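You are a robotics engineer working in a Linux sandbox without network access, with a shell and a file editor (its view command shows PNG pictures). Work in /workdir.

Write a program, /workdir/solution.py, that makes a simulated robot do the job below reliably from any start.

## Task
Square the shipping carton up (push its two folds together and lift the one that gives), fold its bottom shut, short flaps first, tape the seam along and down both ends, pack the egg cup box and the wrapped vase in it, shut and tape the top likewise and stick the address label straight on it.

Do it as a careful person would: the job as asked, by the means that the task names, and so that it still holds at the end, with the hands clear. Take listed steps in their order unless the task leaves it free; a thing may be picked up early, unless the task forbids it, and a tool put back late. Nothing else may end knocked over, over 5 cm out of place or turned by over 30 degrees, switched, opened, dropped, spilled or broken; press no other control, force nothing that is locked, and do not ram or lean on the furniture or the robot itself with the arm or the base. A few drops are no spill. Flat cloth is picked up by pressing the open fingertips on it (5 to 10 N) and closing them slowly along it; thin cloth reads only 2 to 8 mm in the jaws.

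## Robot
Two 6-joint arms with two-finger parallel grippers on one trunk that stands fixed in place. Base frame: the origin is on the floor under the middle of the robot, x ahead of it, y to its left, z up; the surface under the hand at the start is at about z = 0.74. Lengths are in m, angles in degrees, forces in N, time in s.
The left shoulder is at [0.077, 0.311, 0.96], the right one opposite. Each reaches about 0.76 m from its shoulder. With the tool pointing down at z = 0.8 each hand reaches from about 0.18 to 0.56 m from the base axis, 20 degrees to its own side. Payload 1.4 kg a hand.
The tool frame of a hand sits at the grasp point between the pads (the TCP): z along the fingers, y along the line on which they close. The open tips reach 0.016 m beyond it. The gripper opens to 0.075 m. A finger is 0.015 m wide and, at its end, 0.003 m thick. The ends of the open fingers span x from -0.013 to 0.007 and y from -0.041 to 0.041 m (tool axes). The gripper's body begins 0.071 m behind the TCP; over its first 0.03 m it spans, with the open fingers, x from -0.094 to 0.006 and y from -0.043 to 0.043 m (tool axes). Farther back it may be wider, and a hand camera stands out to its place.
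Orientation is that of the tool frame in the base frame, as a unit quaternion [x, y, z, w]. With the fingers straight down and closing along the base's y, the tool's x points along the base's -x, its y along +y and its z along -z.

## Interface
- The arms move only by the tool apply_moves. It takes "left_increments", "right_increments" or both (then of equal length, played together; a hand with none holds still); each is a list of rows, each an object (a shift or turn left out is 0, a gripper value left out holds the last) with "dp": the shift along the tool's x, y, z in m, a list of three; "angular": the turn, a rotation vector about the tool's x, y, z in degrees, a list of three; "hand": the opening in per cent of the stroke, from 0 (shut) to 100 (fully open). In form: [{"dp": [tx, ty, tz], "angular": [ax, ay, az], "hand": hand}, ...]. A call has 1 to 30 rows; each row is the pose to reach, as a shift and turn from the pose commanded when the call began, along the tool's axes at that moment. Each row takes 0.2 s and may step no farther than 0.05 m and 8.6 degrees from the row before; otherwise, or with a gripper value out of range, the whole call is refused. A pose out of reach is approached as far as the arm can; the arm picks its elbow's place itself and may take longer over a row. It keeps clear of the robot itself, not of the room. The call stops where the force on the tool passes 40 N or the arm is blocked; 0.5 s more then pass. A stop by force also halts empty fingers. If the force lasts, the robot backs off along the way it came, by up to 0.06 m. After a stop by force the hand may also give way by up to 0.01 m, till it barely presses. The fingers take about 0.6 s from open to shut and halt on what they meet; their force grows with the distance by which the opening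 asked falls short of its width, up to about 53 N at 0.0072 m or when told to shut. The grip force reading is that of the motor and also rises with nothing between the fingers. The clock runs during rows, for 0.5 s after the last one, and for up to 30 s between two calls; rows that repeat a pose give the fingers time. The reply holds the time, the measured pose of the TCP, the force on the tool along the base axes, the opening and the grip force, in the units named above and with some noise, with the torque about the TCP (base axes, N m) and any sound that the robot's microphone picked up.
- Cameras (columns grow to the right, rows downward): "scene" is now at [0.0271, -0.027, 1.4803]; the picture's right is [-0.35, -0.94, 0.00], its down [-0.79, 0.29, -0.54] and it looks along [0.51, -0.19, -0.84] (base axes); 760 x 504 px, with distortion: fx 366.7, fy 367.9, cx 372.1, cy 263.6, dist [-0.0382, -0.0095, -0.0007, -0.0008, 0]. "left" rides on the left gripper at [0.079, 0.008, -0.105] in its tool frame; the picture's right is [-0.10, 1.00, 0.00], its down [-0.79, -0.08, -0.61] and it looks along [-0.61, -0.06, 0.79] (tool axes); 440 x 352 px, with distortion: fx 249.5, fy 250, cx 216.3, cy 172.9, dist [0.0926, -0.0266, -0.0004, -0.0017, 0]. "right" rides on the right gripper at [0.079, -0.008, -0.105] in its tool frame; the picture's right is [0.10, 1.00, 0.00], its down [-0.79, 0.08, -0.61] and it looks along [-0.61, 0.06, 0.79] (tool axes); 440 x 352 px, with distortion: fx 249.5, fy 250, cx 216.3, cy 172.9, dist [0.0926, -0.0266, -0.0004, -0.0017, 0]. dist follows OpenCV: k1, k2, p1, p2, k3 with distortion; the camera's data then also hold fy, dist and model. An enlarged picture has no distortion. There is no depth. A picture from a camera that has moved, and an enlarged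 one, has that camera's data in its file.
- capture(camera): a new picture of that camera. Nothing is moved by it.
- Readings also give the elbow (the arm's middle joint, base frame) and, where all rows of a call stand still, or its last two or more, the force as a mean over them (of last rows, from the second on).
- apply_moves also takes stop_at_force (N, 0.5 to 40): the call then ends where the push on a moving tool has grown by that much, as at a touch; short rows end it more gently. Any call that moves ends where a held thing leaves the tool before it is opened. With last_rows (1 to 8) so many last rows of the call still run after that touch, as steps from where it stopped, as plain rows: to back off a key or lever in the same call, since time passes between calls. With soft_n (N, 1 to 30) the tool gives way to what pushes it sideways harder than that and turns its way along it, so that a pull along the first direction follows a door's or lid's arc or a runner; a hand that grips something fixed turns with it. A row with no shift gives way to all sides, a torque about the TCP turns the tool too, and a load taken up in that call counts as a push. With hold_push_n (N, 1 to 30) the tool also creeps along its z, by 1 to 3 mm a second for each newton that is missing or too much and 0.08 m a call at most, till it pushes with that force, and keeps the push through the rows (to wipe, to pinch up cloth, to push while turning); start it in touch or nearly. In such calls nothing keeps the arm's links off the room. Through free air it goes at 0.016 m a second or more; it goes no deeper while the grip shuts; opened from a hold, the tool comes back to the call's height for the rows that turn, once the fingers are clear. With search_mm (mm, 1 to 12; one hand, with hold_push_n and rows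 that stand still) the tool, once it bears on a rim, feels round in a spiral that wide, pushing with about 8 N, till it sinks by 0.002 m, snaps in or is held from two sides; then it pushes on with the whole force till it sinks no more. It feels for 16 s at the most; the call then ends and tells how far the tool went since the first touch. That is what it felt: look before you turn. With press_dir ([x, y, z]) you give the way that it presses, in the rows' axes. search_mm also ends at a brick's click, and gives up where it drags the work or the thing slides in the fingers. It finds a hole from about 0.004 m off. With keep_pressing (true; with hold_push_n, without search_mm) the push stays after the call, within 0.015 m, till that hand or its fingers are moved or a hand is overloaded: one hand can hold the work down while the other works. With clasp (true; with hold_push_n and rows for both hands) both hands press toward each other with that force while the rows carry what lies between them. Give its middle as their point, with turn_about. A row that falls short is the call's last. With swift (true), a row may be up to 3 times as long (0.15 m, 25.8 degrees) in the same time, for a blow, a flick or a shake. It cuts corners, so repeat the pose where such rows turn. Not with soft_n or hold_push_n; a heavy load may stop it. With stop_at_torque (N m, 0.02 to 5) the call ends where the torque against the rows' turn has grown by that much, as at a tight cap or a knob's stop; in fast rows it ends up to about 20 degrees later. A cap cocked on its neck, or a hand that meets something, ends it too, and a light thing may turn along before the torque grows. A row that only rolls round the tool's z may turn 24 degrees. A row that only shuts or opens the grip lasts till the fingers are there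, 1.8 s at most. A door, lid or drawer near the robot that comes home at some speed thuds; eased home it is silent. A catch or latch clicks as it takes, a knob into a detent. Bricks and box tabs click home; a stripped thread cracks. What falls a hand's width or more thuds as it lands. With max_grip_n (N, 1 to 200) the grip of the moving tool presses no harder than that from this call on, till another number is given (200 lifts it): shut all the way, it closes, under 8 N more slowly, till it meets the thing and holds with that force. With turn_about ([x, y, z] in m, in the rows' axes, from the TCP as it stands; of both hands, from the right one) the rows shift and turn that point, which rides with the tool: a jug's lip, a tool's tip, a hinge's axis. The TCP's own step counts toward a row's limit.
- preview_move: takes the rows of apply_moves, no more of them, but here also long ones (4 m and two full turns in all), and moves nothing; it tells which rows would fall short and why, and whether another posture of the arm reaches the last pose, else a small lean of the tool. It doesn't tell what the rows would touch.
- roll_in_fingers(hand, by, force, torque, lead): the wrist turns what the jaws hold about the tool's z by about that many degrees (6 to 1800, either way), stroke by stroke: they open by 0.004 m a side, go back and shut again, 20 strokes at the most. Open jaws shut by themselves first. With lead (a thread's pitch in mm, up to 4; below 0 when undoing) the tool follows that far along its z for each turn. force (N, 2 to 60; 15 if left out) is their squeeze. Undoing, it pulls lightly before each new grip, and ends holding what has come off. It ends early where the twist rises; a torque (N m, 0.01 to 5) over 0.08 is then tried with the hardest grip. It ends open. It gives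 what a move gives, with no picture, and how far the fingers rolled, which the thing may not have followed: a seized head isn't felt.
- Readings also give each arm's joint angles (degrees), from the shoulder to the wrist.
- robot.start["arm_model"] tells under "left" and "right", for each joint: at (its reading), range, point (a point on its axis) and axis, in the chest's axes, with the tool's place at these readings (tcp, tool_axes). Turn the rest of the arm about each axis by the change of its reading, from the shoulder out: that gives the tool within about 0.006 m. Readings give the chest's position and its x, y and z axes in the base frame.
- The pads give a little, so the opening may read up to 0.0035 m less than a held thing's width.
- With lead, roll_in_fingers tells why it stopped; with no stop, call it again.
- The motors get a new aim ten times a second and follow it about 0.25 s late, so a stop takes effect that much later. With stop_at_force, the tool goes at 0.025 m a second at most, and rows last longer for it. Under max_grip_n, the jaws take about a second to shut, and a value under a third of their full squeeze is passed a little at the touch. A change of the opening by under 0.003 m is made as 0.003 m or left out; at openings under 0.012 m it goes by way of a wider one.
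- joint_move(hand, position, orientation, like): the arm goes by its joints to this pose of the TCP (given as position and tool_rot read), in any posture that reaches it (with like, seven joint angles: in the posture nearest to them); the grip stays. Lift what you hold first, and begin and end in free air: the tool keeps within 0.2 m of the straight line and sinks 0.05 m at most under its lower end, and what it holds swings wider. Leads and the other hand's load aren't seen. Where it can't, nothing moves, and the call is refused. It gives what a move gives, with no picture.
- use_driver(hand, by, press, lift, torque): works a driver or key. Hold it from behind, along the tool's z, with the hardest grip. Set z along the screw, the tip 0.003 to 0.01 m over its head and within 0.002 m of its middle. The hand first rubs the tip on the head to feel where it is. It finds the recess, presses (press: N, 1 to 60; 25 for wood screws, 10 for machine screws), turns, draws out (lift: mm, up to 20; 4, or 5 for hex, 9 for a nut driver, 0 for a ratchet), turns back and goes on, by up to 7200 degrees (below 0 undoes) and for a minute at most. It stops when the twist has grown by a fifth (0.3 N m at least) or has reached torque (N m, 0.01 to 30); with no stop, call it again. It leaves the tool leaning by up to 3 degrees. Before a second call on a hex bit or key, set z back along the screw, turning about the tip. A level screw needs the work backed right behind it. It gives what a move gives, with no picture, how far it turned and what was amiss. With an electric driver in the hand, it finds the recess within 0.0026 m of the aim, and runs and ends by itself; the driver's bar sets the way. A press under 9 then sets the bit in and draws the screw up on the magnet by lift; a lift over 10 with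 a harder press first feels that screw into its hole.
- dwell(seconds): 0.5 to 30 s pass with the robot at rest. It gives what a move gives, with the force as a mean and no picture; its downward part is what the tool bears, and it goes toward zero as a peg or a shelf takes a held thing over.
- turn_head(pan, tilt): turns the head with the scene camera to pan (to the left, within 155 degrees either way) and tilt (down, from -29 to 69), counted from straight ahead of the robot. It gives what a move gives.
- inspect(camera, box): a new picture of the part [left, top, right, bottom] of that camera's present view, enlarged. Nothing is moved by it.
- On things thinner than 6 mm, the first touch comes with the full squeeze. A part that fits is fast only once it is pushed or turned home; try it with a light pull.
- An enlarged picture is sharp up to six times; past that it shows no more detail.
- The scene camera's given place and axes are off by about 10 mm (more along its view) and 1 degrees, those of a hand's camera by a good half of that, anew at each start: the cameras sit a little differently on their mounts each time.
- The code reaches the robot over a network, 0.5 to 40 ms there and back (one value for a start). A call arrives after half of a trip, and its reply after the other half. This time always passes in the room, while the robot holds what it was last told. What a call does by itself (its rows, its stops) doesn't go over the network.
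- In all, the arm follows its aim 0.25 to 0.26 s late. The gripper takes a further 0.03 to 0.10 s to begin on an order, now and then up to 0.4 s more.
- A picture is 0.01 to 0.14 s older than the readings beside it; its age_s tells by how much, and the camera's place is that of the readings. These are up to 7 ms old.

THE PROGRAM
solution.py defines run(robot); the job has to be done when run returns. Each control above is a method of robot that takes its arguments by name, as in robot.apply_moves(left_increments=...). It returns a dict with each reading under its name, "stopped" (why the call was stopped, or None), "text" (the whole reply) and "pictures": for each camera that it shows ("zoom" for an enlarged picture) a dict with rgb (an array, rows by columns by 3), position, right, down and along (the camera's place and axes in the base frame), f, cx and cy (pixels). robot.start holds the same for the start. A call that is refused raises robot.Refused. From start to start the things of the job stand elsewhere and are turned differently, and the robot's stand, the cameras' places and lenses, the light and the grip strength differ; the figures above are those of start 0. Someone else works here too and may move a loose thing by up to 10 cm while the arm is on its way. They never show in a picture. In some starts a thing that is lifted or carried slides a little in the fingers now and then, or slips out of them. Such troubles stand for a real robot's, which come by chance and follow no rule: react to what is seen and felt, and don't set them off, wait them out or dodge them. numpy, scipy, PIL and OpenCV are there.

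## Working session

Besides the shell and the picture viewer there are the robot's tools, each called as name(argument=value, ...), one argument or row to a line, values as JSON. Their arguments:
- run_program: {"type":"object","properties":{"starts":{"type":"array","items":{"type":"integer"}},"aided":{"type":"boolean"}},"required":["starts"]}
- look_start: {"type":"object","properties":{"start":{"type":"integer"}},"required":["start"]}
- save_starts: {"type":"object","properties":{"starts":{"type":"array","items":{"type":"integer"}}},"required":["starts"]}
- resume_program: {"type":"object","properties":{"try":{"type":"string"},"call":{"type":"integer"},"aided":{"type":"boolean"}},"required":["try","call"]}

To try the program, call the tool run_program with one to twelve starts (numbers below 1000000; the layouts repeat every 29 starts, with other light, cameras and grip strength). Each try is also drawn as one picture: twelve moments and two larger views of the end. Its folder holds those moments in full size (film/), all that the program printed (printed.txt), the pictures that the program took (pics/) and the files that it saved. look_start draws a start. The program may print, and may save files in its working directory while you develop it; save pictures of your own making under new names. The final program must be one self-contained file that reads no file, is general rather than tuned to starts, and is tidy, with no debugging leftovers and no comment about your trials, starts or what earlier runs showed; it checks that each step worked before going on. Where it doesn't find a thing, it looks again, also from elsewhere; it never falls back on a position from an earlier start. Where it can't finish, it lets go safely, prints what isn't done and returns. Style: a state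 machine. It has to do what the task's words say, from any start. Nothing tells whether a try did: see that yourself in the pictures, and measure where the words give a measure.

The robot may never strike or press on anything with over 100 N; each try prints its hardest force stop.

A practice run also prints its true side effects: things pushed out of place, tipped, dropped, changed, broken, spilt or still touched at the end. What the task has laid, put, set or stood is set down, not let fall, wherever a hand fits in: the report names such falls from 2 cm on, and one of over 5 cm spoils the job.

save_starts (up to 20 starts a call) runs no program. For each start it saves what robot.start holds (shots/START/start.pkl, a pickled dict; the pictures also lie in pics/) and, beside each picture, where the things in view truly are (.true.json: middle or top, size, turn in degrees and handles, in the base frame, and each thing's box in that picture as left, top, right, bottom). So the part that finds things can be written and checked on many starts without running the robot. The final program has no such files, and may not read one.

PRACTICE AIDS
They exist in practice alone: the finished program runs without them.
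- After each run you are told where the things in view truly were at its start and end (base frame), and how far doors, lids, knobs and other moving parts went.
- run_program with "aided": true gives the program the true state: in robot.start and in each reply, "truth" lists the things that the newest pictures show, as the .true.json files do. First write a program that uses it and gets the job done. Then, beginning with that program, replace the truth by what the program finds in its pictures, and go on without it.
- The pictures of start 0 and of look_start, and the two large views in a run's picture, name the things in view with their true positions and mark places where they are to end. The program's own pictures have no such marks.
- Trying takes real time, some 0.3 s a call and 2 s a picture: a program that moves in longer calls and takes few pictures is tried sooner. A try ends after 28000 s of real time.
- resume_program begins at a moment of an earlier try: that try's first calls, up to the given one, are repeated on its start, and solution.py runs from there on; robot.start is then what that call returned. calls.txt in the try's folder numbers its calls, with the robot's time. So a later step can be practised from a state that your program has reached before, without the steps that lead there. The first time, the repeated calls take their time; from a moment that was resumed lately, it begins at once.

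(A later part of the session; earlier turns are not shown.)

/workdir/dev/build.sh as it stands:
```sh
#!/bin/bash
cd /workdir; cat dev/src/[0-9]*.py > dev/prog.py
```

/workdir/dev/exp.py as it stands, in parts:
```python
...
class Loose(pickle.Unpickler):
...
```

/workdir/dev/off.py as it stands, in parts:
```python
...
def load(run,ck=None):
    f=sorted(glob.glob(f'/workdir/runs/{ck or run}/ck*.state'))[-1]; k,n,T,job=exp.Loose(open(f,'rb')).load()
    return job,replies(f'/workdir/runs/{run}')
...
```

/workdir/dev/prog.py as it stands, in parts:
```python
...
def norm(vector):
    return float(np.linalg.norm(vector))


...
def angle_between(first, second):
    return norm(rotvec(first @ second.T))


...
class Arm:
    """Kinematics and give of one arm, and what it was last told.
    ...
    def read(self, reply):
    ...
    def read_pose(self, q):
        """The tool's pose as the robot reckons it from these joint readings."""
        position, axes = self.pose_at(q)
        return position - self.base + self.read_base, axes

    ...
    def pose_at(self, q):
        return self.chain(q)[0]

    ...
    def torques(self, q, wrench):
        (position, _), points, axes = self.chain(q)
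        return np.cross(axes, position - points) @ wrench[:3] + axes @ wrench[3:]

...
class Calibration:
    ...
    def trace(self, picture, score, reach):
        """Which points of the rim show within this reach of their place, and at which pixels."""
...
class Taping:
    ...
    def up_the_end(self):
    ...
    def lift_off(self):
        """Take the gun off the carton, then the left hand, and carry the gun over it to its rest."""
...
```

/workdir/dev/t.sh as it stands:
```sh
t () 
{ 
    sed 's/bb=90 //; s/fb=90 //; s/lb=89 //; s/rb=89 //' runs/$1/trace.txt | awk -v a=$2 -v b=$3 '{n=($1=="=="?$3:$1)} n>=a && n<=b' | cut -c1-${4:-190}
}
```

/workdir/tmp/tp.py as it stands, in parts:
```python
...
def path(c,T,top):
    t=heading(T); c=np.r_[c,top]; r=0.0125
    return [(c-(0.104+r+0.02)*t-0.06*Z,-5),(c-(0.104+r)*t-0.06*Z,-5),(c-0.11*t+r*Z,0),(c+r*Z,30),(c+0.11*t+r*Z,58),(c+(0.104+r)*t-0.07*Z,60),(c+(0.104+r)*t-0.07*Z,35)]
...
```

```bash
cd /workdir; cat dev/harness.py | head -120; cat dev/off.py
```

```text
import re, pickle, json, numpy as np, cv2, os, glob
np.set_printoptions(precision=3,suppress=True,linewidth=170)
class Proxy:
    "counts calls, keeps the newest truth, records replies"
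    def __init__(s,robot,n=0):
        s.r=robot; s.n=n; s.truth={}; s.start=robot.start; s.Refused=robot.Refused; s.replay=getattr(robot,'replay',0) is True
        s.log=open('log.state','wb') if not s.replay else None; s.seen=set(); s.texts=open('texts.txt','w',buffering=1) if not s.replay else None; s.take('start',robot.start)
    def take(s,name,r):
        for t in r.get('truth') or []: s.truth[t['name']]=t
        for line in r.get('text','').splitlines():
            if 'leant' in line or 'out of reach' in line: print('  !',s.n,line[:200])
            if 'heard' in line and line.replace('rip','').strip(' ,')[-1]!=':': print('  ~',s.n,line[:120])
        if name in('apply_moves','joint_move') and not s.replay:
            for line in r.get('text','').splitlines():
                key=re.sub(r'[-0-9.,\[\] ]+','#',line)
                if key not in s.seen: s.seen.add(key); print(s.n,line[:300],file=s.texts)
        if s.log:
            k={a:b for a,b in r.items() if a not in('text','arm_model')}
            k['pictures']={c:dict(p,rgb=p['rgb'][::40,::40].copy(),shape=p['rgb'].shape) for c,p in (r.get('pictures') or {}).items()}
            pickle.dump((name,s.n,k),s.log); s.log.flush()
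        s.last=r; return r
    def __getattr__(s,name):
        def f(**k):
            s.n+=1
            return s.take(name,getattr(s.r,name)(**k))
        return f
def replies(folder):
    f=open(folder+'/log.state','rb'); out=[]; files=sorted(glob.glob(folder+'/pics/*_zoom.png'),key=lambda n:int(os.path.basename(n).split('_')[0]))
    while True:
        try: name,n,r=pickle.load(f)
        except EOFError: return out
        for c,p in r['pictures'].items():
            if c=='zoom' and name!='start':
                while files:
                    fn=files.pop(0); im=cv2.imread(fn)[:,:,::-1]
                    if im.shape==p['shape'] and np.abs(im[::40,::40].astype(int)-p['rgb']).mean()<1: p['rgb']=np.ascontiguousarray(im); p['file']=fn; break
                else: return out
            else: p['rgb']=np.zeros(p['shape'],np.uint8)
        r['text']=''; out.append((name,n,r))
class Replay:
    replay=True; Refused=KeyError
    def __init__(s,folder): s.all=replies(folder); s.start=s.last=s.all.pop(0)[2]
    def __getattr__(s,name):
        def f(**k):
            if name!='inspect' and s.all[0][0]=='inspect': return dict(s.last,stopped=None)
            while s.all[0][0]!=name: s.last=s.all.pop(0)[2]
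            r=s.all.pop(0)[2]
            if name!='inspect': s.last=r
            return r
        return f
"offline: rebuild the Picture of a call of a run"
import sys,glob,pickle; sys.path.insert(0,'/workdir/dev')
from prog import *
from harness import *
import exp
def load(run,ck=None):
    f=sorted(glob.glob(f'/workdir/runs/{ck or run}/ck*.state'))[-1]; k,n,T,job=exp.Loose(open(f,'rb')).load()
    return job,replies(f'/workdir/runs/{run}')
def pic(job,R,n,arm=None):
    for name,m,r in R:
        if m<=n and 'left_position' in r:
            for a in job.rig.arms: a.read(r)
        if m==n: shot=r['pictures']['zoom']
    arm=arm and getattr(job.rig,arm); cam=arm.name if arm else 'scene'
    p=Picture(shot,table_grey(shot['rgb']) if arm else (job.eyes.greys['scene'] if hasattr(job.eyes,'greys') else job.eyes.grey),arm); p.place(job.eyes.mounts[cam]); p.rgb=shot['rgb']
    if not arm: p.hide(l for a in job.rig.arms for l in a.links())
    return p
def show(p,score,shape=None,to='/workdir/tmp/c.png'):
    a=p.rgb[:,:,::-1].copy(); b=cv2.cvtColor(((score+1)*127).astype(np.uint8),cv2.COLOR_GRAY2BGR)
    if shape is not None:
        c,_=cv2.findContours(p.outline(shape),cv2.RETR_EXTERNAL,cv2.CHAIN_APPROX_NONE)
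        for i in(a,b): cv2.drawContours(i,c,-1,(0,255,0),1)
    im=np.hstack([a,b])
    if to: cv2.imwrite(to,im)
    return im
def surveyed(run):
    "job after a replayed survey"
    import os
    f=f'/workdir/tmp/sv_{run}.pkl'
    if not os.path.exists(f):
        job=Job(Replay(f'/workdir/runs/{run}')); job.step(); job.rig.robot=None; pickle.dump(job,open(f,'wb'))
    return pickle.load(open(f,'rb')),replies(f'/workdir/runs/{run}')
```

```bash
cd /workdir; cat dev/exp.py; cat > tmp/jl.py <<'EOF'
import sys; sys.path.insert(0,'/workdir/dev')
import pickle, numpy as np
np.set_printoptions(precision=3,suppress=True,linewidth=200)
run,a,b=sys.argv[1],int(sys.argv[2]),int(sys.argv[3]); side=sys.argv[4] if len(sys.argv)>4 else 'right'
f=open(f'/workdir/runs/{run}/log.state','rb')
while True:
    try: name,n,r=pickle.load(f)
    except EOFError: break
    if a<=n<=b and 'left_position' in r:
        print(n,name[:6],'t',r.get('time_s'),np.array(r[side+'_position']),'q',np.array(r[side+'_joint angles']),'F',r[side+'_ft_force'],'T',r[side+'_wrist_torque'],str(r.get('stopped'))[:60])
EOF
python3 tmp/jl.py 134_start1175 280 293; echo; python3 tmp/jl.py 134_start1175 338 356
```

```text
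"dev driver: checkpoints, trace, snapshots"
import sys, time, glob, traceback, json
import prog
from prog import *
from harness import *
CFG=json.load(open('/workdir/dev/cfg.json'))
def short(T):
    o=[]; g=lambda n:T.get('shipping carton '+n)
    for n,t in sorted(T.items()):
        if 'now' in t and ('left wall' in n or 'flap' in n and abs(t['now'])>4): o.append(''.join(w[0] for w in n.split()[2:4])+'=%d'%t['now'])
    t=T.get('shipping carton')
    if t: o.append('front %s %d/%d'%(np.round(t['centre'],3).tolist(),t['yaw'],t['tilt']))
    return ' '.join(o)
def true_box(T):
    l,r=(np.array(T[f'shipping carton {s} wall']['centre']) for s in('left','right')); return (l+r)/2,yaw_of(r-l)
class Loose(pickle.Unpickler):
    def find_class(self,m,n):
        if n=='State': return lambda v:State(v) if v in [s.value for s in State] else State[CFG.get('was',{}).get(v,'FETCH')]
        return super().find_class(m,n)
def run(robot):
    px=Proxy(robot); job=None; tr=open('trace.txt','w',buffering=1); T=px.truth
    if robot.start.get('time_s',0)>0:
        key=(robot.start['time_s'],list(robot.start['left_position']))
        for f in sorted(glob.glob('/workdir/runs/*/ck*.state'),key=lambda f:(round(abs(float(f[:-6].split('_')[-1])-key[0]),1),-int(f[14:17])))[:6]:
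            try: k,n,t,j=Loose(open(f,'rb')).load()
            except Exception: continue
            print(f[14:],key[0],np.subtract(k[1],key[1]))
            if np.allclose(k[1],key[1],atol=3e-3) and abs(k[0]-key[0])<3: job=j; px.n=n; T.update(t); job.rig.robot=px; break
        assert job
    else: job=Job(px)
    rig,eyes=job.rig,job.eyes
    if isinstance(rig.sounds,str): rig.sounds=collections.Counter(); job.to_do=list(Step)
    fresh=Job(px)
    for o,f in ((job,fresh),(rig,fresh.rig),(eyes,fresh.eyes),*zip(rig.arms,fresh.rig.arms)):
        for k,v in vars(f).items(): vars(o).setdefault(k,v)
    if eyes.grey is None and hasattr(eyes,'greys'): eyes.grey=eyes.greys['scene']
    def snap(name,P=None,size=0.6):
        if P is None: P=np.array([0.43,0.04,0.85])
        if eyes.pan is None: return
        old=px.last; Eyes.look(eyes,P,size); cv2.imwrite(f's{px.n:03d}_{name}.png',px.last['pictures']['zoom']['rgb'][:,:,::-1])
    move=Rig.move
    def traced(self,*legs,**k):
        fr=[f for f in traceback.extract_stack()[:-1] if f.filename.endswith(('prog.py','<string>'))]; fr=[f for f in fr if f.filename=='<string>' or f.lineno>Path.row.__code__.co_firstlineno+20] or fr
        try: move(self,*legs,**k)
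        finally:
            f=fr[-1]; s=f'{px.n} {f.name}:{f.lineno}'
            for a in rig.arms:
                gs=[leg[a] for leg in legs if a in leg]
                if gs:
                    at=gs[-1].at; s+=f" | {a.name[0]} {np.round(a.at(at),3).tolist()} d{np.round(-a.lag(at)*1000).astype(int).tolist()} r{angle_between(a.axes,a.wanted[1]):.0f} F{np.round(px.last.get(a.name+'_ft_force',0)).astype(int).tolist()} w{a.width*1000:.1f}"
            s=s.replace(', ',',')+(' ~'+px.last['heard'] if px.last.get('heard') else '')
            if f.name in CFG['snap']:
                c=CFG['snap'][f.name]; a=[a for a in rig.arms if any(a in leg for leg in legs)][-1]
                snap(f'{f.name[:8]}{f.lineno}',a.position if c[0]=='hand' else np.array(c[0]),c[1]); s+=' :: '+short(T)+''.join(f" {n[:5]} {np.round(T[n]['centre'],3).tolist()} {T[n]['yaw']:.0f}/{T[n]['tilt']}" for n in c[2:] if n in T)
            print(s,file=tr)
    Rig.move=traced
    def watch(name,show):
        f=getattr(Eyes,name)
        def g(self,*a,**k):
            r=f(self,*a,**k)
            try: s=show(r) if r is not None else None
            except KeyError: s=''
            print(px.n,name,r is not None and hasattr(r,'point') and (np.round(r.point[:2],3).tolist(),round(r.yaw)),s,file=tr); return r
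        setattr(Eyes,name,g)
    def err(n,p,yaw,per=360): t=T[n]; return f"err {((p-t['centre'])[:2]*1000).round().tolist()} {wrap(yaw-t['yaw'],per):.1f}"
    for n in('find_flat','find_tube'): watch(n,lambda r:f'angle {r.angle:.0f} '+err('shipping carton',r.at(0.1),r.yaw)+' '+short(T))
    for n in('find_item','item_under'): watch(n,lambda r:r.ware.name+' '+err(r.ware.name,r.point,r.yaw,180))
    watch('find_label',lambda r:err('address label',r.point,r.yaw-90)); watch('find_gun',lambda r:err('red tape gun',r.at(0.035,0.009),r.yaw+180))
    watch('find_box',lambda r:f'skew {r.skew:.0f} flaps {np.round(r.flaps).tolist()} '+(f"err {((r.point-true_box(T)[0])[:2]*1000).round().tolist()} {wrap(r.yaw-true_box(T)[1],180):.1f} "+short(T) if T else ''))
    def true_held():
        t=T['red tape gun']; a=rig.right; h,c=(a.axes.T@(np.array(p)-a.position) for p in(t['handles'][0],t['centre'])); d=c-h
        sw=atan2(-d[2],d[0]); l=rot(Y,sw).T@h; return f"true out {l[0]+0.129:.3f} deep {h[2]+(l[0])*sin(sw):.3f} swing {sw:.0f}"
    watch('gun_in_hand',lambda r:str(np.round(r.values,3))+(true_held() if 'red tape gun' in T else ''))
    watch('label_in_hand',lambda r:str(np.round(r.values,4)))
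    watch('stands_open',lambda r:str(r)); watch('tape_depth',lambda r:str(r))
    watch('measure_gun',lambda r:err('red tape gun',r.at(0.035,0.009),r.yaw+180))
    watch('measure_label',lambda r:err('address label',r.point,r.yaw-90))
    if CFG.get('script'):
        env=dict(globals(),**locals())
        try: exec(open('/workdir/dev/'+CFG['script']).read(),env)
        except Exception: print(''.join(traceback.format_exc().splitlines(True)[-7:]))
        return
    t0=time.time(); line=''
    try:
      while job.state is not State.DONE and job.tries()<CFG.get('visits',Job.VISITS)+(2 if job.state.name in('CLEAR','SQUARE','TAKE_GUN','TIDY') else 7 if job.state.name in('REACH_GUN',) else 0):
        name=job.state.name+('' if job.bottom_up else '2')
        if name==CFG.get('stop') and line: break
        if line or not px.n:
          if px.n:
            rig.wait(0.5); rig.robot=None
            pickle.dump(((px.last['time_s'],list(px.last['left_position'])),px.n,T,job),open(f"ck{px.n:03d}_{name}_{px.last['time_s']:.1f}.state",'wb')); rig.robot=px
        print('==',name,px.n,file=tr); line+=f' {name}@{px.n}'
        job.step()
        if CFG.get('film'): snap(name,None,0.7)
    finally:
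        print(line,'->',job.state.name,px.n,f'{time.time()-t0:.0f}s',short(T))
        if job.state is State.DONE:
            snap('end',job.box.at(up=0.08),0.35)
            try:
                c,y=true_box(T); l=T['address label']; print('label',((np.array(l['centre'])-c)@rot(Z,y)*1000).round(),round(wrap(l['yaw']+90-y,180)),[s.name for s in job.to_do])
            except KeyError as e: print('no truth',e)
        if CFG.get("away",0): px.turn_head(pan=150,tilt=-20); px.capture(camera='scene')
280 apply_ t 401.4 [ 0.562 -0.056  1.097] q [ 12.4  22.9   0.   91.6 -19.5  36.6  -7.2] F [7.6, -2.3, -4.1] T [-0.35, -0.8, 0.0] None
282 dwell t 402.5 [ 0.562 -0.056  1.097] q [ 12.5  22.8   0.   91.7 -19.5  36.6  -7.3] F [7.4, -2.9, -3.6] T [-0.37, -0.76, 0.0] None
283 apply_ t 403.6 [ 0.561 -0.055  1.102] q [ 12.7  22.2   0.   91.2 -17.9  37.2  -8. ] F [5.2, -2.3, -6.7] T [-0.38, -0.96, 0.01] None
284 apply_ t 404.5 [ 0.56  -0.053  1.123] q [ 13.   21.4   0.   87.6 -13.9  37.3  -8.1] F [5.3, -2.5, -5.1] T [-0.4, -0.93, 0.01] None
285 apply_ t 405.4 [ 0.56  -0.053  1.131] q [ 13.   21.4   0.   85.9 -12.1  37.3  -8. ] F [5.1, -2.0, -7.1] T [-0.39, -1.05, -0.02] None
286 apply_ t 406.2 [ 0.556 -0.049  1.147] q [ 13.3  20.9   0.   83.8 -10.8  36.9  -6.5] F [2.7, -1.3, -4.1] T [-0.17, -0.4, -0.01] None
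287 apply_ t 406.9 [ 0.533 -0.035  1.141] q [14.5 20.6  0.  83.6 -7.1 33.  -2.2] F [-1.0, -0.7, -2.3] T [0.1, 0.07, -0.04] None
288 apply_ t 408.2 [ 0.531 -0.04   1.147] q [15.4 16.3  0.  87.3 -6.5 39.7 -5.6] F [2.5, 0.7, -2.0] T [0.09, 0.11, -0.02] None
289 apply_ t 409.6 [ 0.532 -0.04   1.148] q [15.6 15.8  0.  88.5 -7.9 40.5 -7.3] F [0.3, 0.5, -3.6] T [0.14, -0.01, 0.05] stopped in row 1 (right hand): the arm was blocked; the comm
290 apply_ t 410.5 [ 0.532 -0.04   1.151] q [15.7 15.8  0.  88.3 -8.6 40.5 -7.2] F [-0.4, -0.3, -3.5] T [0.03, 0.11, 0.03] None
291 apply_ t 411.7 [ 0.533 -0.04   1.152] q [15.7 15.8  0.  88.3 -8.9 40.5 -7.2] F [-0.1, -1.3, -3.7] T [0.07, 0.07, -0.01] None
293 dwell t 412.7 [ 0.533 -0.04   1.152] q [15.7 15.8  0.  88.3 -8.9 40.5 -7.2] F [0.6, -0.8, -4.4] T [0.07, 0.1, -0.01] None

338 dwell t 461.2 [0.252 0.116 1.053] q [ 71.4  -4.4   0.  135.3 -35.8  97.7 -37.9] F [-5.0, 2.7, -4.4] T [0.35, 0.63, -0.08] None
339 apply_ t 463.3 [0.224 0.138 1.055] q [ 78.   -1.3   0.  131.7 -35.  105.1 -37.7] F [-0.2, -2.1, -5.1] T [0.18, 0.19, 0.05] None
340 apply_ t 464.9 [0.225 0.138 1.055] q [ 78.   -1.3   0.  131.7 -34.9 105.4 -37.7] F [-1.1, -1.7, -5.0] T [0.18, 0.19, 0.02] None
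341 apply_ t 466.6 [0.225 0.138 1.055] q [ 78.   -1.3   0.  131.6 -34.9 105.4 -37.6] F [-0.3, -2.1, -4.6] T [0.17, 0.2, 0.03] None
342 apply_ t 469.1 [0.225 0.138 1.055] q [ 78.   -1.3   0.  131.6 -34.9 105.4 -37.6] F [0.4, -2.6, -4.2] T [0.19, 0.19, 0.05] None
343 joint_ t 469.8 [0.225 0.138 1.055] q [ 78.   -1.3   0.  131.5 -34.9 105.4 -37.6] F [0.3, -1.7, -5.0] T [0.23, 0.2, 0.02] None
344 apply_ t 472.8 [0.267 0.081 1.197] q [ 62.9 -16.2   0.  111.2  -1.6  88.2 -21.6] F [0.7, 0.3, -2.5] T [0.15, 0.14, -0.01] stopped in row 9 (right hand): the arm was blocked; the comm
345 apply_ t 474.0 [0.266 0.081 1.184] q [ 62.9 -15.8   0.  111.6  -0.1  88.1 -21. ] F [-0.8, 0.5, -3.8] T [0.2, 0.1, -0.02] stopped in row 1 (right hand): the arm was blocked; the comm
346 apply_ t 475.3 [0.265 0.081 1.169] q [ 63.  -15.3   0.  111.9   2.   88.1 -20.4] F [-0.2, 0.0, -2.8] T [0.2, 0.14, 0.01] stopped in row 1 (right hand): the arm was blocked; the comm
347 apply_ t 476.5 [0.264 0.08  1.159] q [ 63.  -15.1   0.  112.3   3.3  88.  -19.9] F [1.9, -1.0, -2.9] T [0.23, 0.06, 0.0] stopped in row 1 (right hand): the arm was blocked; the comm
349 dwell t 477.6 [0.263 0.079 1.15 ] q [ 63.  -14.8   0.  112.5   4.6  88.  -19.7] F [0.9, 0.7, -2.8] T [0.21, 0.1, 0.0] None
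352 turn_h t 479.1 [0.263 0.079 1.149] q [ 63.1 -14.8   0.  112.5   4.6  88.  -19.7] F [0.1, 0.1, -2.5] T [0.23, 0.08, 0.0] None
354 turn_h t 480.6 [0.263 0.079 1.149] q [ 63.1 -14.8   0.  112.6   4.7  88.  -19.7] F [-0.1, 0.3, -2.7] T [0.17, 0.1, 0.0] None
356 turn_h t 481.9 [0.263 0.079 1.149] q [ 63.1 -14.8   0.  112.6   4.7  88.  -19.7] F [-0.2, -0.5, -3.8] T [0.21, 0.11, 0.02] None
```

```bash
cd /workdir; . dev/t.sh; t 134_start1175 268 296 230; echo; grep -n "gun_in_hand" runs/134_start1175/trace.txt; echo; t 134_start1186 430 445 230;  grep -n "gun_in_hand" runs/134_start1186/trace.txt; python3 tmp/jl.py 134_start1186 432 445
```

```text
== SET_GUN 269
270 find_box ([0.439, 0.0], -25) skew -3 flaps [85.0, 90.0, 54.0, 50.0] err [-1.0, 1.0] -0.6 bb=53 fb=53 lb=91 lw=87 rb=90 front [0.407, -0.065, 0.864] -24/90
271 hold:2004 | l [0.392,0.023,0.997] d[-2,2,0] r0 F[-2,2,-1] w44.7
272 hold:2005 | l [0.393,0.024,0.961] d[-1,2,-1] r1 F[0,-1,2] w44.7
273 hold:2008 | l [0.395,0.02,0.923] d[1,-2,1] r1 F[-2,1,20] w44.0
274 approach:2025 | r [0.574,-0.063,0.927] d[-3,0,-3] r1 F[-5,0,-6] w21.8
275 approach:2026 | r [0.617,-0.066,1.132] d[0,1,2] r0 F[-4,-1,-5] w21.8
276 gun_in_hand False [ 0.103 -0.009 -5.806]true out 0.093 deep -0.008 swing -5
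277 find_the_end:2030 | r [0.565,-0.062,0.86] d[-6,-1,-12] r2 F[4,1,-4] w21.8
278 find_the_end:2031 | r [0.608,-0.068,1.08] d[0,0,0] r0 F[3,1,-3] w21.8
279 find_the_end:2032 | l [0.397,0.02,0.923] d[3,-2,1] r1 F[-3,3,19] w44.0 | r [0.54,-0.047,0.872] d[-4,1,0] r1 F[5,-2,-4] w21.8
280 roll:1990 | r [0.537,-0.047,0.872] d[-3,0,0] r1 F[8,-2,-4] w21.8 ~rip
== TAPE_UP 282
283 roll:1990 | r [0.536,-0.048,0.876] d[-2,-2,-8] r1 F[5,-2,-7] w21.8 ~rip
284 roll:1990 | r [0.537,-0.046,0.898] d[0,-1,2] r0 F[5,-2,-5] w21.8 ~rip
285 roll:1990 | r [0.537,-0.046,0.905] d[-1,-1,-3] r0 F[5,-2,-7] w21.8
286 roll:1990 | r [0.533,-0.039,0.922] d[-5,6,9] r1 F[3,-1,-4] w21.8 ~rip
287 roll:1990 | r [0.482,-0.024,0.924] d[-56,22,6] r9 F[-1,-1,-2] w21.8
288 up_the_end:2045 | l [0.395,0.02,0.923] d[1,-2,1] r1 F[-2,2,18] w44.4 | r [0.493,-0.033,0.925] d[-15,-1,-8] r4 F[2,1,-2] w21.8
289 up_the_end:2046 | r [0.546,-0.04,1.13] d[0,0,0] r0 F[0,0,-4] w21.8
290 recover:2274 | l [0.39,0.023,0.941] d[0,0,0] r0 F[0,2,4] w44.7 | r [0.547,-0.04,1.133] d[1,1,3] r1 F[0,0,-4] w21.8
291 hold_again:2016 | l [0.396,0.018,0.925] d[-2,0,-2] r1 F[1,0,10] w44.7
== TAPE_UP 293
294 roll:1990 | r [0.457,-0.014,0.926] d[-51,17,-2] r9 F[1,0,-3] w21.8
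295 up_the_end:2045 | l [0.396,0.018,0.925] d[-2,0,-2] r1 F[0,1,10] w44.7 | r [0.479,-0.013,0.936] d[0,5,3] r1 F[3,1,-2] w21.8
296 up_the_end:2047 | r [0.475,-0.02,0.922] d[-3,-2,-10] r2 F[2,0,0] w21.8 ~rip

231:267 gun_in_hand False [ 0.095 -0.014 -6.276]true out 0.092 deep -0.011 swing -6
239:276 gun_in_hand False [ 0.103 -0.009 -5.806]true out 0.093 deep -0.008 swing -5
311:369 gun_in_hand False [  0.098  -0.013 -10.773]true out 0.094 deep -0.010 swing -11
496:574 gun_in_hand False [ 0.095 -0.014  1.674]true out 0.091 deep -0.011 swing 2
506:585 gun_in_hand False [ 0.1   -0.008  1.66 ]true out 0.092 deep -0.007 swing 3
576:695 gun_in_hand False [ 0.094 -0.015  1.237]true out 0.090 deep -0.011 swing 2

430 roll:1990 | r [0.357,0.041,0.845] d[-1,1,0] r1 F[-6,3,-5] w21.8
431 roll:1990 | r [0.363,0.047,0.855] d[5,7,9] r2 F[-6,2,-5] w21.8 ~snap
== CHECK_TAPE 433
434 lift_off:2105 | l [0.484,0.002,0.923] d[-3,-1,1] r1 F[-1,0,13] w0.0 | r [0.326,0.063,0.86] d[0,0,-5] r1 F[-1,-3,-5] w21.8
435 unhold:2020 | l [0.485,0.011,0.974] d[1,-3,0] r1 F[0,0,0] w0.0
436 lift_off:2108 | l [0.487,0.164,1.008] d[3,0,-6] r1 F[0,0,-1] w0.0
437 lift_off:2109 | l [0.33,0.358,1.003] d[0,-2,3] r1 F[0,1,1] w0.0
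438 lift_off:2111 | r [0.309,0.045,0.968] d[0,0,0] r0 F[1,-1,-4] w21.8
439 recover:2274 | l [0.332,0.358,1.003] d[0,0,0] r0 F[0,0,1] w0.0 | r [0.283,0.081,1.178] d[0,0,0] r0 F[0,0,-3] w21.8
440 recover:2274 | l [0.332,0.358,1.003] d[0,0,0] r0 F[0,0,0] w0.0 | r [0.282,0.08,1.161] d[0,0,0] r0 F[0,0,-4] w21.8
441 recover:2274 | l [0.332,0.358,1.003] d[0,0,0] r0 F[1,0,1] w0.0 | r [0.28,0.079,1.144] d[0,0,0] r0 F[-1,0,-3] w21.8
== CHECK_TAPE 443
319:362 gun_in_hand False [ 0.104 -0.008  5.586]true out 0.104 deep -0.009 swing 5
331:375 gun_in_hand False [ 0.118 -0.006  1.855]true out 0.113 deep -0.008 swing 2
404:485 gun_in_hand False [ 0.11  -0.01   2.001]true out 0.112 deep -0.011 swing 1
421:503 gun_in_hand False [ 0.112  0.01  -4.348]true out 0.108 deep -0.006 swing 1
436:520 gun_in_hand False [ 0.108  0.01  -1.929]true out 0.108 deep -0.007 swing 2
697:809 gun_in_hand False [ 0.102 -0.009  3.981]true out 0.103 deep -0.009 swing 3
700:813 gun_in_hand False [ 0.102 -0.01   3.887]true out 0.103 deep -0.010 swing 3
747:862 gun_in_hand False [ 0.1   -0.01   4.779]true out 0.102 deep -0.010 swing 5
433 dwell t 608.6 [0.251 0.115 1.075] q [ 69.4  -5.6   0.  138.6 -45.   91.1 -41.4] F [-6.9, 2.3, -4.3] T [0.45, 0.9, -0.13] None
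434 apply_ t 610.7 [0.222 0.136 1.082] q [ 76.2  -4.4   0.  133.8 -40.   98.8 -39.2] F [-1.0, -2.9, -4.8] T [0.23, 0.24, 0.03] None
435 apply_ t 612.2 [0.223 0.135 1.083] q [ 76.2  -4.4   0.  133.8 -40.   99.4 -39.2] F [-0.1, -1.9, -4.3] T [0.22, 0.24, 0.01] None
436 apply_ t 614.0 [0.223 0.135 1.083] q [ 76.3  -4.4   0.  133.8 -40.   99.4 -39.2] F [0.3, -2.3, -4.2] T [0.21, 0.23, 0.01] None
437 apply_ t 617.3 [0.222 0.135 1.083] q [ 76.3  -4.4   0.  133.7 -40.   99.4 -39.1] F [-0.4, -2.0, -5.0] T [0.2, 0.26, 0.0] None
438 apply_ t 620.1 [0.267 0.082 1.215] q [ 61.6 -17.4   0.  114.   -9.5  84.7 -21.4] F [1.0, -1.0, -3.8] T [0.16, 0.16, 0.02] stopped in row 9 (right hand): the arm was blocked; the comm
439 apply_ t 621.4 [0.266 0.083 1.202] q [ 61.7 -17.1   0.  114.6  -8.3  84.7 -20.9] F [0.5, 0.4, -3.4] T [0.22, 0.09, -0.02] stopped in row 1 (right hand): the arm was blocked; the comm
440 apply_ t 622.6 [0.266 0.084 1.184] q [ 61.8 -16.5   0.  115.   -5.9  84.6 -20.3] F [0.2, 0.4, -3.5] T [0.22, 0.07, -0.02] stopped in row 1 (right hand): the arm was blocked; the comm
441 apply_ t 623.8 [0.264 0.083 1.167] q [ 61.8 -16.    0.  115.4  -3.5  84.5 -19.7] F [-1.0, -0.2, -2.9] T [0.27, 0.1, 0.02] stopped in row 1 (right hand): the arm was blocked; the comm
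443 dwell t 624.9 [0.264 0.083 1.163] q [ 61.8 -16.    0.  115.5  -2.8  84.5 -19.6] F [-0.2, -0.4, -3.4] T [0.18, 0.12, -0.03] None
```

```bash
cd /workdir; grep -l "blocked" runs/1[23]*/printed.txt | head -40; for d in runs/13[0-4]*; do echo "$d $(grep -c blocked $d/printed.txt)"; done | awk '$2>0'; cat runs/134_start1186/printed.txt | cut -c1-200 | head -60
```

```text
runs/124_start20/printed.txt
runs/134_start1175/printed.txt
runs/134_start1186/printed.txt
runs/134_start1175 3
runs/134_start1186 5
  ~ 431 heard: snap
Trouble while trying to check the taped seam: the move was stopped: stopped in row 9 (right hand): the arm was blocked; the commanded pose is now the measured one.
Trouble while trying to check the taped seam: the standing carton is not to be seen.
Trouble while trying to check the taped seam: the standing carton is not to be seen.
Trouble while trying to lay the tape gun down: the move was stopped: stopped in row 1 (right hand): the arm was blocked; the commanded pose is now the measured one.
Trouble while trying to lay the tape gun down: the move was stopped: stopped in row 1 (right hand): the arm was blocked; the commanded pose is now the measured one.
Trouble while trying to set the tape gun on the carton: the move was stopped: stopped in row 1 (right hand): the arm was blocked; the commanded pose is now the measured one.
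Trouble while trying to set the tape gun on the carton: the standing carton is not to be seen.
Trouble while trying to set the tape gun on the carton: the move was stopped: stopped in row 5 (right hand): the arm was blocked; the commanded pose is now the measured one.
Trouble while trying to set the tape gun on the carton: the standing carton is not to be seen.
 SURVEY@0 CLEAR@39 CLEAR@62 DRAW_IN@90 OPEN_UP@106 SQUARE@128 SQUARE@156 STAND_UP@159 FOLD_SHORT@176 FOLD_LONG@215 REACH_GUN@251 REACH_GUN@267 REACH_GUN@282 REACH_GUN@296 REACH_GUN@311 REACH_GUN@325 R
```

```bash
cd /workdir; ls runs/134_start1175 | grep -v "^s[0-9]\|^ck" | head -20; sed -n 286,292p runs/134_start1175/calls.txt | cut -c1-400; sed -n 343,348p runs/134_start1175/calls.txt | cut -c1-400; grep -n "blocked" runs/124_start20/printed.txt | cut -c1-300; cat runs/134_start1175/texts.txt | cut -c1-250 | tail -12
```

```text
calls.txt
film
film.png
log.state
pics
printed.txt
solution.py
texts.txt
trace.txt
286 406.2 s apply_moves
287 406.9 s apply_moves
288 408.2 s apply_moves
289 409.6 s apply_moves
290 410.5 s apply_moves
291 411.7 s apply_moves
292 411.7 s inspect
343 469.8 s joint_move
344 472.8 s apply_moves
345 474.0 s apply_moves
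346 475.3 s apply_moves
347 476.5 s apply_moves
348 476.5 s inspect
2:the move was stopped: stopped in row 5 (right hand): the arm was blocked (hand on something outside); the commanded pose is now the measured one
8:the move was stopped: stopped in row 6 (right hand): the arm was blocked (hand on something outside); the commanded pose is now the measured one
1 right joints allow a turn about the tool's z of: [120.0, -120.0]
1 chest position: [0.0001, 0.0, 0.9601]
1 chest axes: [[1.0, 0.0, 0.0], [0.0, 1.0, 0.0], [0.0, 0.0, 1.0]]
1 head pan, tilt: [-18.0, 55.0]
40 left_mean force: [-0.56, -1.48, -1.11]
40 right_mean force: [-0.55, 1.19, -0.88]
280 heard: rip
289 stops so far: 1
289 stopped in row 1 (right hand): the arm was blocked; the commanded pose is now the measured one
304 heard: rip, rip
336 heard: snap
631 heard: snap, rip
```

```bash
cd /workdir; sh dev/build.sh; cat > tmp/lags.py <<'EOF'
import sys,glob,pickle,re; sys.path.insert(0,'/workdir/dev')
from prog import *
import exp
np.set_printoptions(precision=1,suppress=True,linewidth=200)
class Rep:
    Refused=KeyError
    def __init__(s,run,n):
        f=open(run+'/log.state','rb'); s.all=[]
        while True:
            try: name,m,r=pickle.load(f)
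            except EOFError: break
            if m>n and name in('apply_moves','joint_move'): s.all.append((name,m,r))
    def __getattr__(s,name):
        def f(**k):
            nm,s.n,r=s.all.pop(0); assert nm==name,(nm,name); r['text']=''
            a=s.job.rig.right; sent=a.sent.copy(); a.read(r)
            p,R=a.read_pose(sent); p2,R2=a.read_pose(a.reading[1])
            if 'right_increments' in k and (ALL or r['stopped'] or norm(p-p2)>0.04):
                print(s.tag,s.n,'lag mm',(p-p2)*1000,round(norm(p-p2)*1000),'rot',round(angle_between(R,R2),1),'dq',sent-a.reading[1],'F',r['right_ft_force'],'rows',len(k['right_increments']),str(r['stopped'])[:20])
            return r
        return f
ALL=len(sys.argv)>3
for f in sorted(glob.glob(f'/workdir/runs/{sys.argv[1]}/ck*_{sys.argv[2]}*.state')):
    k,n,T,job=exp.Loose(open(f,'rb')).load()
    rep=Rep(f.rsplit('/',1)[0],n); rep.job=job; rep.tag=f.split('/')[-2][9:]; job.rig.robot=rep
    try:
        if 'CHECK' in f: job.taping.lift_off()
        elif 'UP' in f: job.taping.up_the_end()
    except Exception as e: pass
EOF
python3 tmp/lags.py '134_*' CHECK_TAPE; python3 tmp/lags.py '134_start1175' TAPE_UP 1
```

```text
1174 429 lag mm [ 4.3  1.4 49.4] 50 rot 7.9 dq [ 0.  -1.9 -2.4 -3.6 -1.1 -1.7] F [0.1, -0.9, -5.8] rows 8 None
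1174 433 lag mm [ -5.3 -10.   51.7] 53 rot 8.3 dq [-0.2 -2.1 -2.4 -3.8  0.7 -0.4] F [0.5, -0.2, -5.1] rows 9 None
1174 711 lag mm [ 4.   4.3 50.8] 51 rot 8.3 dq [ 0.3 -2.8 -2.1 -3.5 -1.4 -1.7] F [0.7, 0.3, -5.2] rows 8 None
1174 715 lag mm [-1.2 -6.5 52.3] 53 rot 8.1 dq [-0.8 -2.1 -2.8 -3.1  1.4 -0.3] F [-0.3, 0.9, -4.8] rows 9 None
1175 344 lag mm [ 2.6 -7.9 73.3] 74 rot 10.7 dq [-1.3 -1.2 -5.7 -3.8  1.2  0.5] F [0.7, 0.3, -2.5] rows 9 stopped in row 9 (ri
1175 358 lag mm [-0.6 -2.7 72.5] 73 rot 7.6 dq [ 0.4 -0.9 -9.1  2.6 -0.9 -1.1] F [-0.1, -0.6, -4.8] rows 7 None
1175 370 lag mm [-98.6 225.6 331.6] 413 rot 126.5 dq [ 17.2 -65.2  47.4 -63.5  29.7 -43.8] F [-2.4, 2.1, -4.6] rows 6 None
1175 640 lag mm [ 1.1  5.  49.4] 50 rot 8.2 dq [ 0.6 -2.4 -2.2 -3.6 -1.2 -1.8] F [0.4, 0.4, -6.0] rows 8 None
1175 644 lag mm [ 0.8 -5.3 73.3] 73 rot 12.6 dq [-0.8 -2.  -3.4 -7.   1.1 -1.3] F [-0.1, 1.0, -4.0] rows 8 stopped in row 8 (ri
1175 661 lag mm [ -0.9  -4.8 103.3] 103 rot 12.6 dq [ 0.  -5.7 -8.2  1.6 -0.2 -1.6] F [-0.3, -0.1, -2.5] rows 8 stopped in row 1 (ri
1175 683 lag mm [-36.4  17.3  49.4] 64 rot 6.8 dq [ 9.1 -3.5 -2.9 -0.4 -9.5  3.1] F [0.1, 0.0, -3.7] rows 7 None
1175 696 lag mm [-96.4 218.9 327.5] 406 rot 123.4 dq [ 14.1 -54.1  31.  -48.3  40.1 -50. ] F [-2.3, 1.8, -5.4] rows 6 None
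1176 373 lag mm [ 4.1  3.6 51.4] 52 rot 8.3 dq [ 0.4 -1.8 -2.6 -3.9 -1.8 -1.5] F [-0.3, -0.3, -5.5] rows 8 None
1176 377 lag mm [-7.8 -8.3 55. ] 56 rot 8.5 dq [ 0.  -2.4 -2.8 -3.2  0.7 -0.4] F [-0.4, -0.6, -4.5] rows 9 None
1176 654 lag mm [ 4.7  6.  49.3] 50 rot 8.0 dq [ 0.2 -2.5 -2.3 -3.3 -1.4 -1.8] F [0.2, -1.3, -6.1] rows 8 None
1176 658 lag mm [-1.9 -3.9 52.7] 53 rot 8.2 dq [-0.5 -2.1 -2.8 -3.2  1.4 -0.6] F [-0.9, 0.2, -5.5] rows 9 None
1177 376 lag mm [-3.6 -6.2 50.6] 51 rot 7.9 dq [-0.1 -2.  -2.7 -3.2  0.5 -0.5] F [0.1, 0.6, -5.7] rows 9 None
1177 652 lag mm [ 2.2  6.9 48.3] 49 rot 7.8 dq [ 0.5 -2.4 -2.3 -3.3 -1.5 -1.5] F [0.4, -0.5, -5.5] rows 8 None
1177 656 lag mm [-2.4 -2.7 52.6] 53 rot 7.8 dq [-0.1 -2.1 -3.  -2.7  0.7 -0.4] F [-0.2, -0.2, -3.8] rows 8 None
1178 358 lag mm [ 3.9  3.4 55. ] 55 rot 8.6 dq [ 0.3 -2.2 -2.9 -3.5 -1.6 -1.4] F [0.1, -0.3, -5.5] rows 8 None
1178 362 lag mm [-4.3 -8.5 51. ] 52 rot 8.1 dq [-0.6 -1.8 -2.6 -3.6  1.3 -0.3] F [-0.8, 0.3, -4.9] rows 9 None
1178 637 lag mm [ 3.4  6.9 45.6] 46 rot 7.5 dq [ 0.3 -2.3 -2.2 -3.2 -1.4 -1.5] F [0.7, 0.3, -5.8] rows 8 None
1178 641 lag mm [-2.3 -2.3 52.2] 52 rot 7.8 dq [-0.4 -2.  -3.1 -2.6  1.5 -0.1] F [1.0, -0.4, -5.7] rows 9 None
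1181 352 lag mm [-3.7 -6.9 50.4] 51 rot 7.8 dq [-0.2 -2.  -2.5 -3.3  0.7 -0.3] F [0.0, 0.3, -4.7] rows 9 None
1181 646 lag mm [ 5.   8.8 49.7] 51 rot 8.1 dq [ 0.  -2.5 -2.3 -3.4 -0.9 -1.4] F [0.7, -0.1, -5.7] rows 8 None
1181 650 lag mm [-0.6 -1.6 52.5] 53 rot 7.9 dq [-0.3 -2.  -3.  -2.8  0.9 -0.6] F [-0.7, 0.9, -5.1] rows 9 None
1184 338 lag mm [ 3.6  2.5 54.9] 55 rot 8.4 dq [ 0.1 -2.5 -2.7 -3.1 -0.8 -1.6] F [-0.1, -0.5, -6.3] rows 8 None
1184 342 lag mm [-2.2 -8.4 52.1] 53 rot 8.2 dq [-1.  -1.7 -2.9 -3.6  1.6 -0.1] F [-0.8, -0.4, -5.1] rows 9 None
1184 619 lag mm [ 4.   5.9 51.2] 52 rot 8.2 dq [ 0.1 -2.8 -2.3 -3.2 -0.8 -1.6] F [-0.1, -0.2, -6.3] rows 8 None
1184 623 lag mm [-3.3 -4.4 53.2] 54 rot 8.1 dq [-0.1 -2.3 -2.9 -2.9  0.7 -0.6] F [-0.1, 0.7, -5.0] rows 9 None
1185 350 lag mm [ 3.8  6.4 48.9] 49 rot 7.7 dq [ 0.4 -1.8 -2.7 -3.1 -1.4 -1.7] F [0.4, -2.0, -6.3] rows 8 None
1185 354 lag mm [-1.7 -7.2 51.7] 52 rot 8.6 dq [-0.7 -2.3 -2.  -4.1  1.1 -0.7] F [-1.1, 0.1, -5.3] rows 9 None
1185 631 lag mm [ 5.2  8.6 49.9] 51 rot 8.0 dq [ 0.2 -2.8 -2.2 -2.9 -1.1 -1.6] F [0.2, 0.5, -6.2] rows 8 None
1185 635 lag mm [ 1.5 -1.5 53.8] 54 rot 8.8 dq [-0.5 -2.  -2.5 -4.1  0.6 -0.7] F [-0.4, 0.2, -6.2] rows 9 None
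1186 434 lag mm [ 1.1  2.6 40.7] 41 rot 6.4 dq [ 0.5 -1.  -2.5 -3.  -1.4 -1.7] F [-1.0, -2.9, -4.8] rows 8 None
1186 438 lag mm [ -5.1 -14.8  74.7] 76 rot 13.0 dq [-0.6 -2.7 -2.9 -7.2  1.1 -1.5] F [1.0, -1.0, -3.8] rows 9 stopped in row 9 (ri
1186 461 lag mm [ 1.4  0.6 84. ] 84 rot 9.0 dq [  0.1  -0.  -10.9   2.3  -0.1  -1.6] F [-0.5, 0.2, -2.4] rows 7 stopped in row 1 (ri
1186 474 lag mm [-37.7  14.7  45.7] 61 rot 6.5 dq [ 8.7 -2.2 -3.1 -1.2 -9.1  2.7] F [-0.5, 0.2, -5.3] rows 7 None
1186 486 lag mm [-232.2   40.6  319.2] 397 rot 143.0 dq [ -16.4  -63.2   44.2  -45.8   73.2 -107.1] F [-4.3, -0.4, -6.2] rows 6 None
1187 364 lag mm [ 5.8  5.9 41.5] 42 rot 6.8 dq [ 0.  -0.8 -2.6 -3.4 -1.2 -1.7] F [-0.1, -1.7, -4.9] rows 8 None
1187 368 lag mm [-2.9 -7.5 54.2] 55 rot 9.1 dq [-0.3 -2.3 -2.  -4.8  0.5 -0.9] F [-0.1, 0.6, -5.7] rows 9 None
1187 639 lag mm [ 7.   7.5 48.6] 50 rot 7.9 dq [-0.  -2.4 -2.2 -3.3 -1.4 -1.8] F [0.2, -1.0, -6.1] rows 8 None
1187 643 lag mm [ 0.7 -1.  51. ] 51 rot 8.0 dq [-0.6 -1.9 -2.7 -3.4  1.2 -0.3] F [0.1, -0.5, -5.1] rows 9 None
1188 347 lag mm [-24.4  26.4  60.8] 71 rot 5.2 dq [ 7.6 -1.7 -8.1  4.8 -9.1  0.8] F [-6.8, 2.2, -3.2] rows 10 None
1188 362 lag mm [-84.9 107.6 312.4] 341 rot 136.3 dq [ -0.  -39.5  11.  -35.3  51.5 -88.5] F [-3.1, 0.0, -1.9] rows 8 None
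1175 283 lag mm [-38.7  25.3  34. ] 57 rot 8.8 dq [ 2.4 -3.3 -1.8  3.5  5.2  6. ] F [5.2, -2.3, -6.7] rows 3 None
1175 284 lag mm [-40.3  24.5  31.7] 57 rot 9.3 dq [ 2.3 -3.1 -1.4  2.5  5.5  6.7] F [5.3, -2.5, -5.1] rows 2 None
1175 285 lag mm [-42.4  24.2  34.1] 60 rot 10.2 dq [ 2.2 -3.1 -2.   2.9  6.1  7.7] F [5.1, -2.0, -7.1] rows 2 None
1175 286 lag mm [-33.9  16.6  30.8] 49 rot 7.4 dq [ 1.4 -2.7 -1.5  1.6  5.3  5. ] F [2.7, -1.3, -4.1] rows 1 None
1175 287 lag mm [-2.2 -1.2 22.5] 23 rot 4.4 dq [-0.2 -0.9 -1.9 -0.4  1.3 -1.2] F [-1.0, -0.7, -2.3] rows 1 None
1175 288 lag mm [-6.2  1.  45.1] 45 rot 9.9 dq [ 0.5 -3.2  0.2 -5.8 -0.6 -1.3] F [2.5, 0.7, -2.0] rows 4 None
1175 289 lag mm [-7.4  2.1 60.6] 61 rot 13.1 dq [ 0.5 -3.4 -0.5 -8.3  0.  -1.2] F [0.3, 0.5, -3.6] rows 1 stopped in row 1 (ri
1175 294 lag mm [-12.4   0.3  19.5] 23 rot 2.6 dq [ 0.  -2.1 -0.1 -0.1  1.9  0.8] F [1.2, -0.5, -3.0] rows 2 None
1175 295 lag mm [-6.  -1.7 37.2] 38 rot 7.5 dq [ 0.2 -2.6 -0.4 -3.6 -0.3 -1.1] F [3.0, 0.8, -2.3] rows 4 None
1175 296 lag mm [-2.3 -0.8 -3.9] 5 rot 1.1 dq [ 0.2 -0.4  0.3  1.5 -0.3 -1.4] F [1.6, 0.1, 0.3] rows 2 None
1175 594 lag mm [-27.3  23.4  29.3] 46 rot 7.7 dq [ 2.3 -3.4 -1.2  2.6  3.3  6.7] F [4.7, -2.4, -5.5] rows 3 None
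1175 595 lag mm [-28.7  22.2  27.9] 46 rot 8.4 dq [ 2.1 -3.1 -1.2  2.2  3.6  7.7] F [5.2, -2.3, -6.4] rows 2 None
1175 596 lag mm [-30.8  20.1  29.5] 47 rot 9.0 dq [ 1.8 -3.4 -1.2  2.5  4.2  8.2] F [6.0, -2.4, -5.6] rows 2 None
1175 597 lag mm [-23.5  15.1  30.1] 41 rot 6.0 dq [ 1.3 -2.9 -1.5  1.7  3.6  5.2] F [1.2, -0.9, -3.4] rows 1 None
1175 598 lag mm [-3.2  1.5 27.3] 28 rot 4.9 dq [ 0.2 -1.9 -1.7  0.3  0.9 -1.6] F [-0.9, 0.5, -2.2] rows 1 None
1175 599 lag mm [-4.5  0.7 44.3] 45 rot 9.6 dq [ 0.5 -3.3  0.  -4.9 -1.2 -1.8] F [2.6, 0.7, -3.8] rows 4 None
1175 600 lag mm [-6.2 -0.2 51.9] 52 rot 10.7 dq [ 0.3 -3.4 -0.4 -5.9 -0.7 -1.1] F [3.5, 0.7, -3.2] rows 1 None
1175 601 lag mm [-2.8  0.8  5.7] 6 rot 2.4 dq [ 0.3 -1.1  0.7 -0.  -0.4 -2. ] F [2.0, 0.5, 1.0] rows 2 None
```

```bash
cd /workdir; cat > tmp/lags2.py <<'EOF'
import sys,glob,pickle,re; sys.path.insert(0,'/workdir/dev')
from prog import *
np.set_printoptions(precision=1,suppress=True,linewidth=200)
D=collections.defaultdict(list)
for run in sorted(glob.glob('/workdir/runs/13[34]_*')):
    site={}
    for l in open(run+'/trace.txt'):
        m=re.match(r'(\d+) (\w+:\d+) (.*)',l)
        if m: site[int(m[1])]=(m[2],m[3])
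    f=open(run+'/log.state','rb'); arms=Arm('left'),Arm('right')
    while True:
        try: name,n,r=pickle.load(f)
        except EOFError: break
        if n in site and name=='apply_moves' and not r['stopped']:
            for a in arms:
                if f'| {a.name[0]} ' not in site[n][1]: continue
                a.read(r); q=a.reading[1]; w=-np.r_[r[a.name+'_ft_force'],r[a.name+'_wrist_torque']]
                dq=a.torques(q,w)/a.STIFFNESS; lag=norm(a.pose_at(q+dq)[0]-a.pose_at(q)[0])*1000
                D[run[14:17],site[n][0],a.name[0]].append((lag,norm(w[:3]),np.abs(dq).max(),run[-4:],n))
rows=[]
for k,v in D.items():
    if k[0]!='134': continue
    x=np.array([t[:3] for t in v]); rows.append((np.percentile(x[:,0]-4.7*x[:,1],75),k,len(v),x.mean(0),x.max(0)))
for r in sorted(rows,key=lambda r:-r[0])[:22]: print('%.0f'%r[0],*r[1:])
for k in D:
    if k[1]=='lift_off:2111' and k[0]=='134': print([(t[3],t[4],round(t[0]),round(t[1],1)) for t in D[k]])
EOF
python3 tmp/lags2.py
```

```text
41 ('134', 'lay_gun:1950', 'r') 22 [60.6  5.5  6.6] [81.5  6.6  9.6]
40 ('134', 'lay_gun:1949', 'r') 22 [55.4  5.4  6.3] [79.3  6.8  9.2]
40 ('134', 'lay_gun:1948', 'r') 23 [59.7  6.   6.5] [91.6  7.6 10.2]
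40 ('134', 'draw_gun:1799', 'r') 19 [53.9  4.5  5.9] [65.7  5.5  7.8]
38 ('134', 'lift_gun:1895', 'r') 25 [55.6  5.1  5.5] [77.3  6.4  7.5]
35 ('134', 'fold_long_flaps:1689', 'r') 22 [68.1  8.1  8.1] [93.9 10.5 11.7]
35 ('134', 'lift_gun:1906', 'r') 1 [67.8  7.1  7.3] [67.8  7.1  7.3]
33 ('134', 'lift_off:2111', 'r') 16 [55.7  5.2  6.8] [65.3  6.2  8. ]
32 ('134', 'lay_gun:1951', 'r') 49 [42.   4.5  4.4] [80.3  6.3  9. ]
30 ('134', 'lift_off:2105', 'r') 19 [54.5  5.8  6.8] [67.4  6.6  8.3]
29 ('134', 'lift_gun:1897', 'r') 25 [48.   5.1  4.4] [70.8  6.6  6.6]
27 ('134', 'draw_nearer:1380', 'l') 3 [46.6  4.5  5.7] [50.1  5.   6.3]
26 ('134', 'drag_flat:1458', 'l') 71 [53.7  8.2  5.9] [82.2 13.8  9.3]
25 ('134', 'approach:2025', 'r') 21 [53.4  6.6  6.2] [64.8  8.   8.1]
23 ('134', 'fold_long_flaps:1689', 'l') 22 [60.8  8.8  6.3] [72.5 10.3  8.3]
23 ('134', 'down_the_end:2083', 'l') 20 [78.3 12.5  6.9] [101.2  17.2   9.3]
22 ('134', 'approach:2026', 'r') 42 [43.5  5.2  5.1] [61.7  7.7  8.5]
20 ('134', 'draw_gun:1797', 'r') 19 [37.9  5.3  2.5] [93.8  8.1  7.5]
20 ('134', 'cut:2093', 'r') 20 [53.   7.7  7.8] [63.9  8.3  9.2]
18 ('134', 'over_the_edge:2071', 'l') 20 [83.5 14.4  6.8] [93.4 15.8  8.4]
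18 ('134', 'lay_gun:1952', 'r') 20 [28.5  3.3  2.8] [50.7  4.3  4.1]
17 ('134', 'recover:2274', 'r') 54 [20.6  2.5  2.4] [58.7  5.4  7.3]
[('1174', 433, 59, 5.1), ('1174', 715, 52, 4.9), ('1176', 377, 49, 4.6), ('1176', 658, 59, 5.6), ('1177', 376, 60, 5.7), ('1177', 656, 42, 3.8), ('1178', 362, 55, 5.0), ('1178', 641, 62, 5.8), ('1181', 352, 50, 4.7), ('1181', 650, 55, 5.2), ('1184', 342, 56, 5.2), ('1184', 623, 53, 5.0), ('1185', 354, 57, 5.4), ('1185', 635, 65, 6.2), ('1187', 368, 61, 5.7), ('1187', 643, 55, 5.1)]
```

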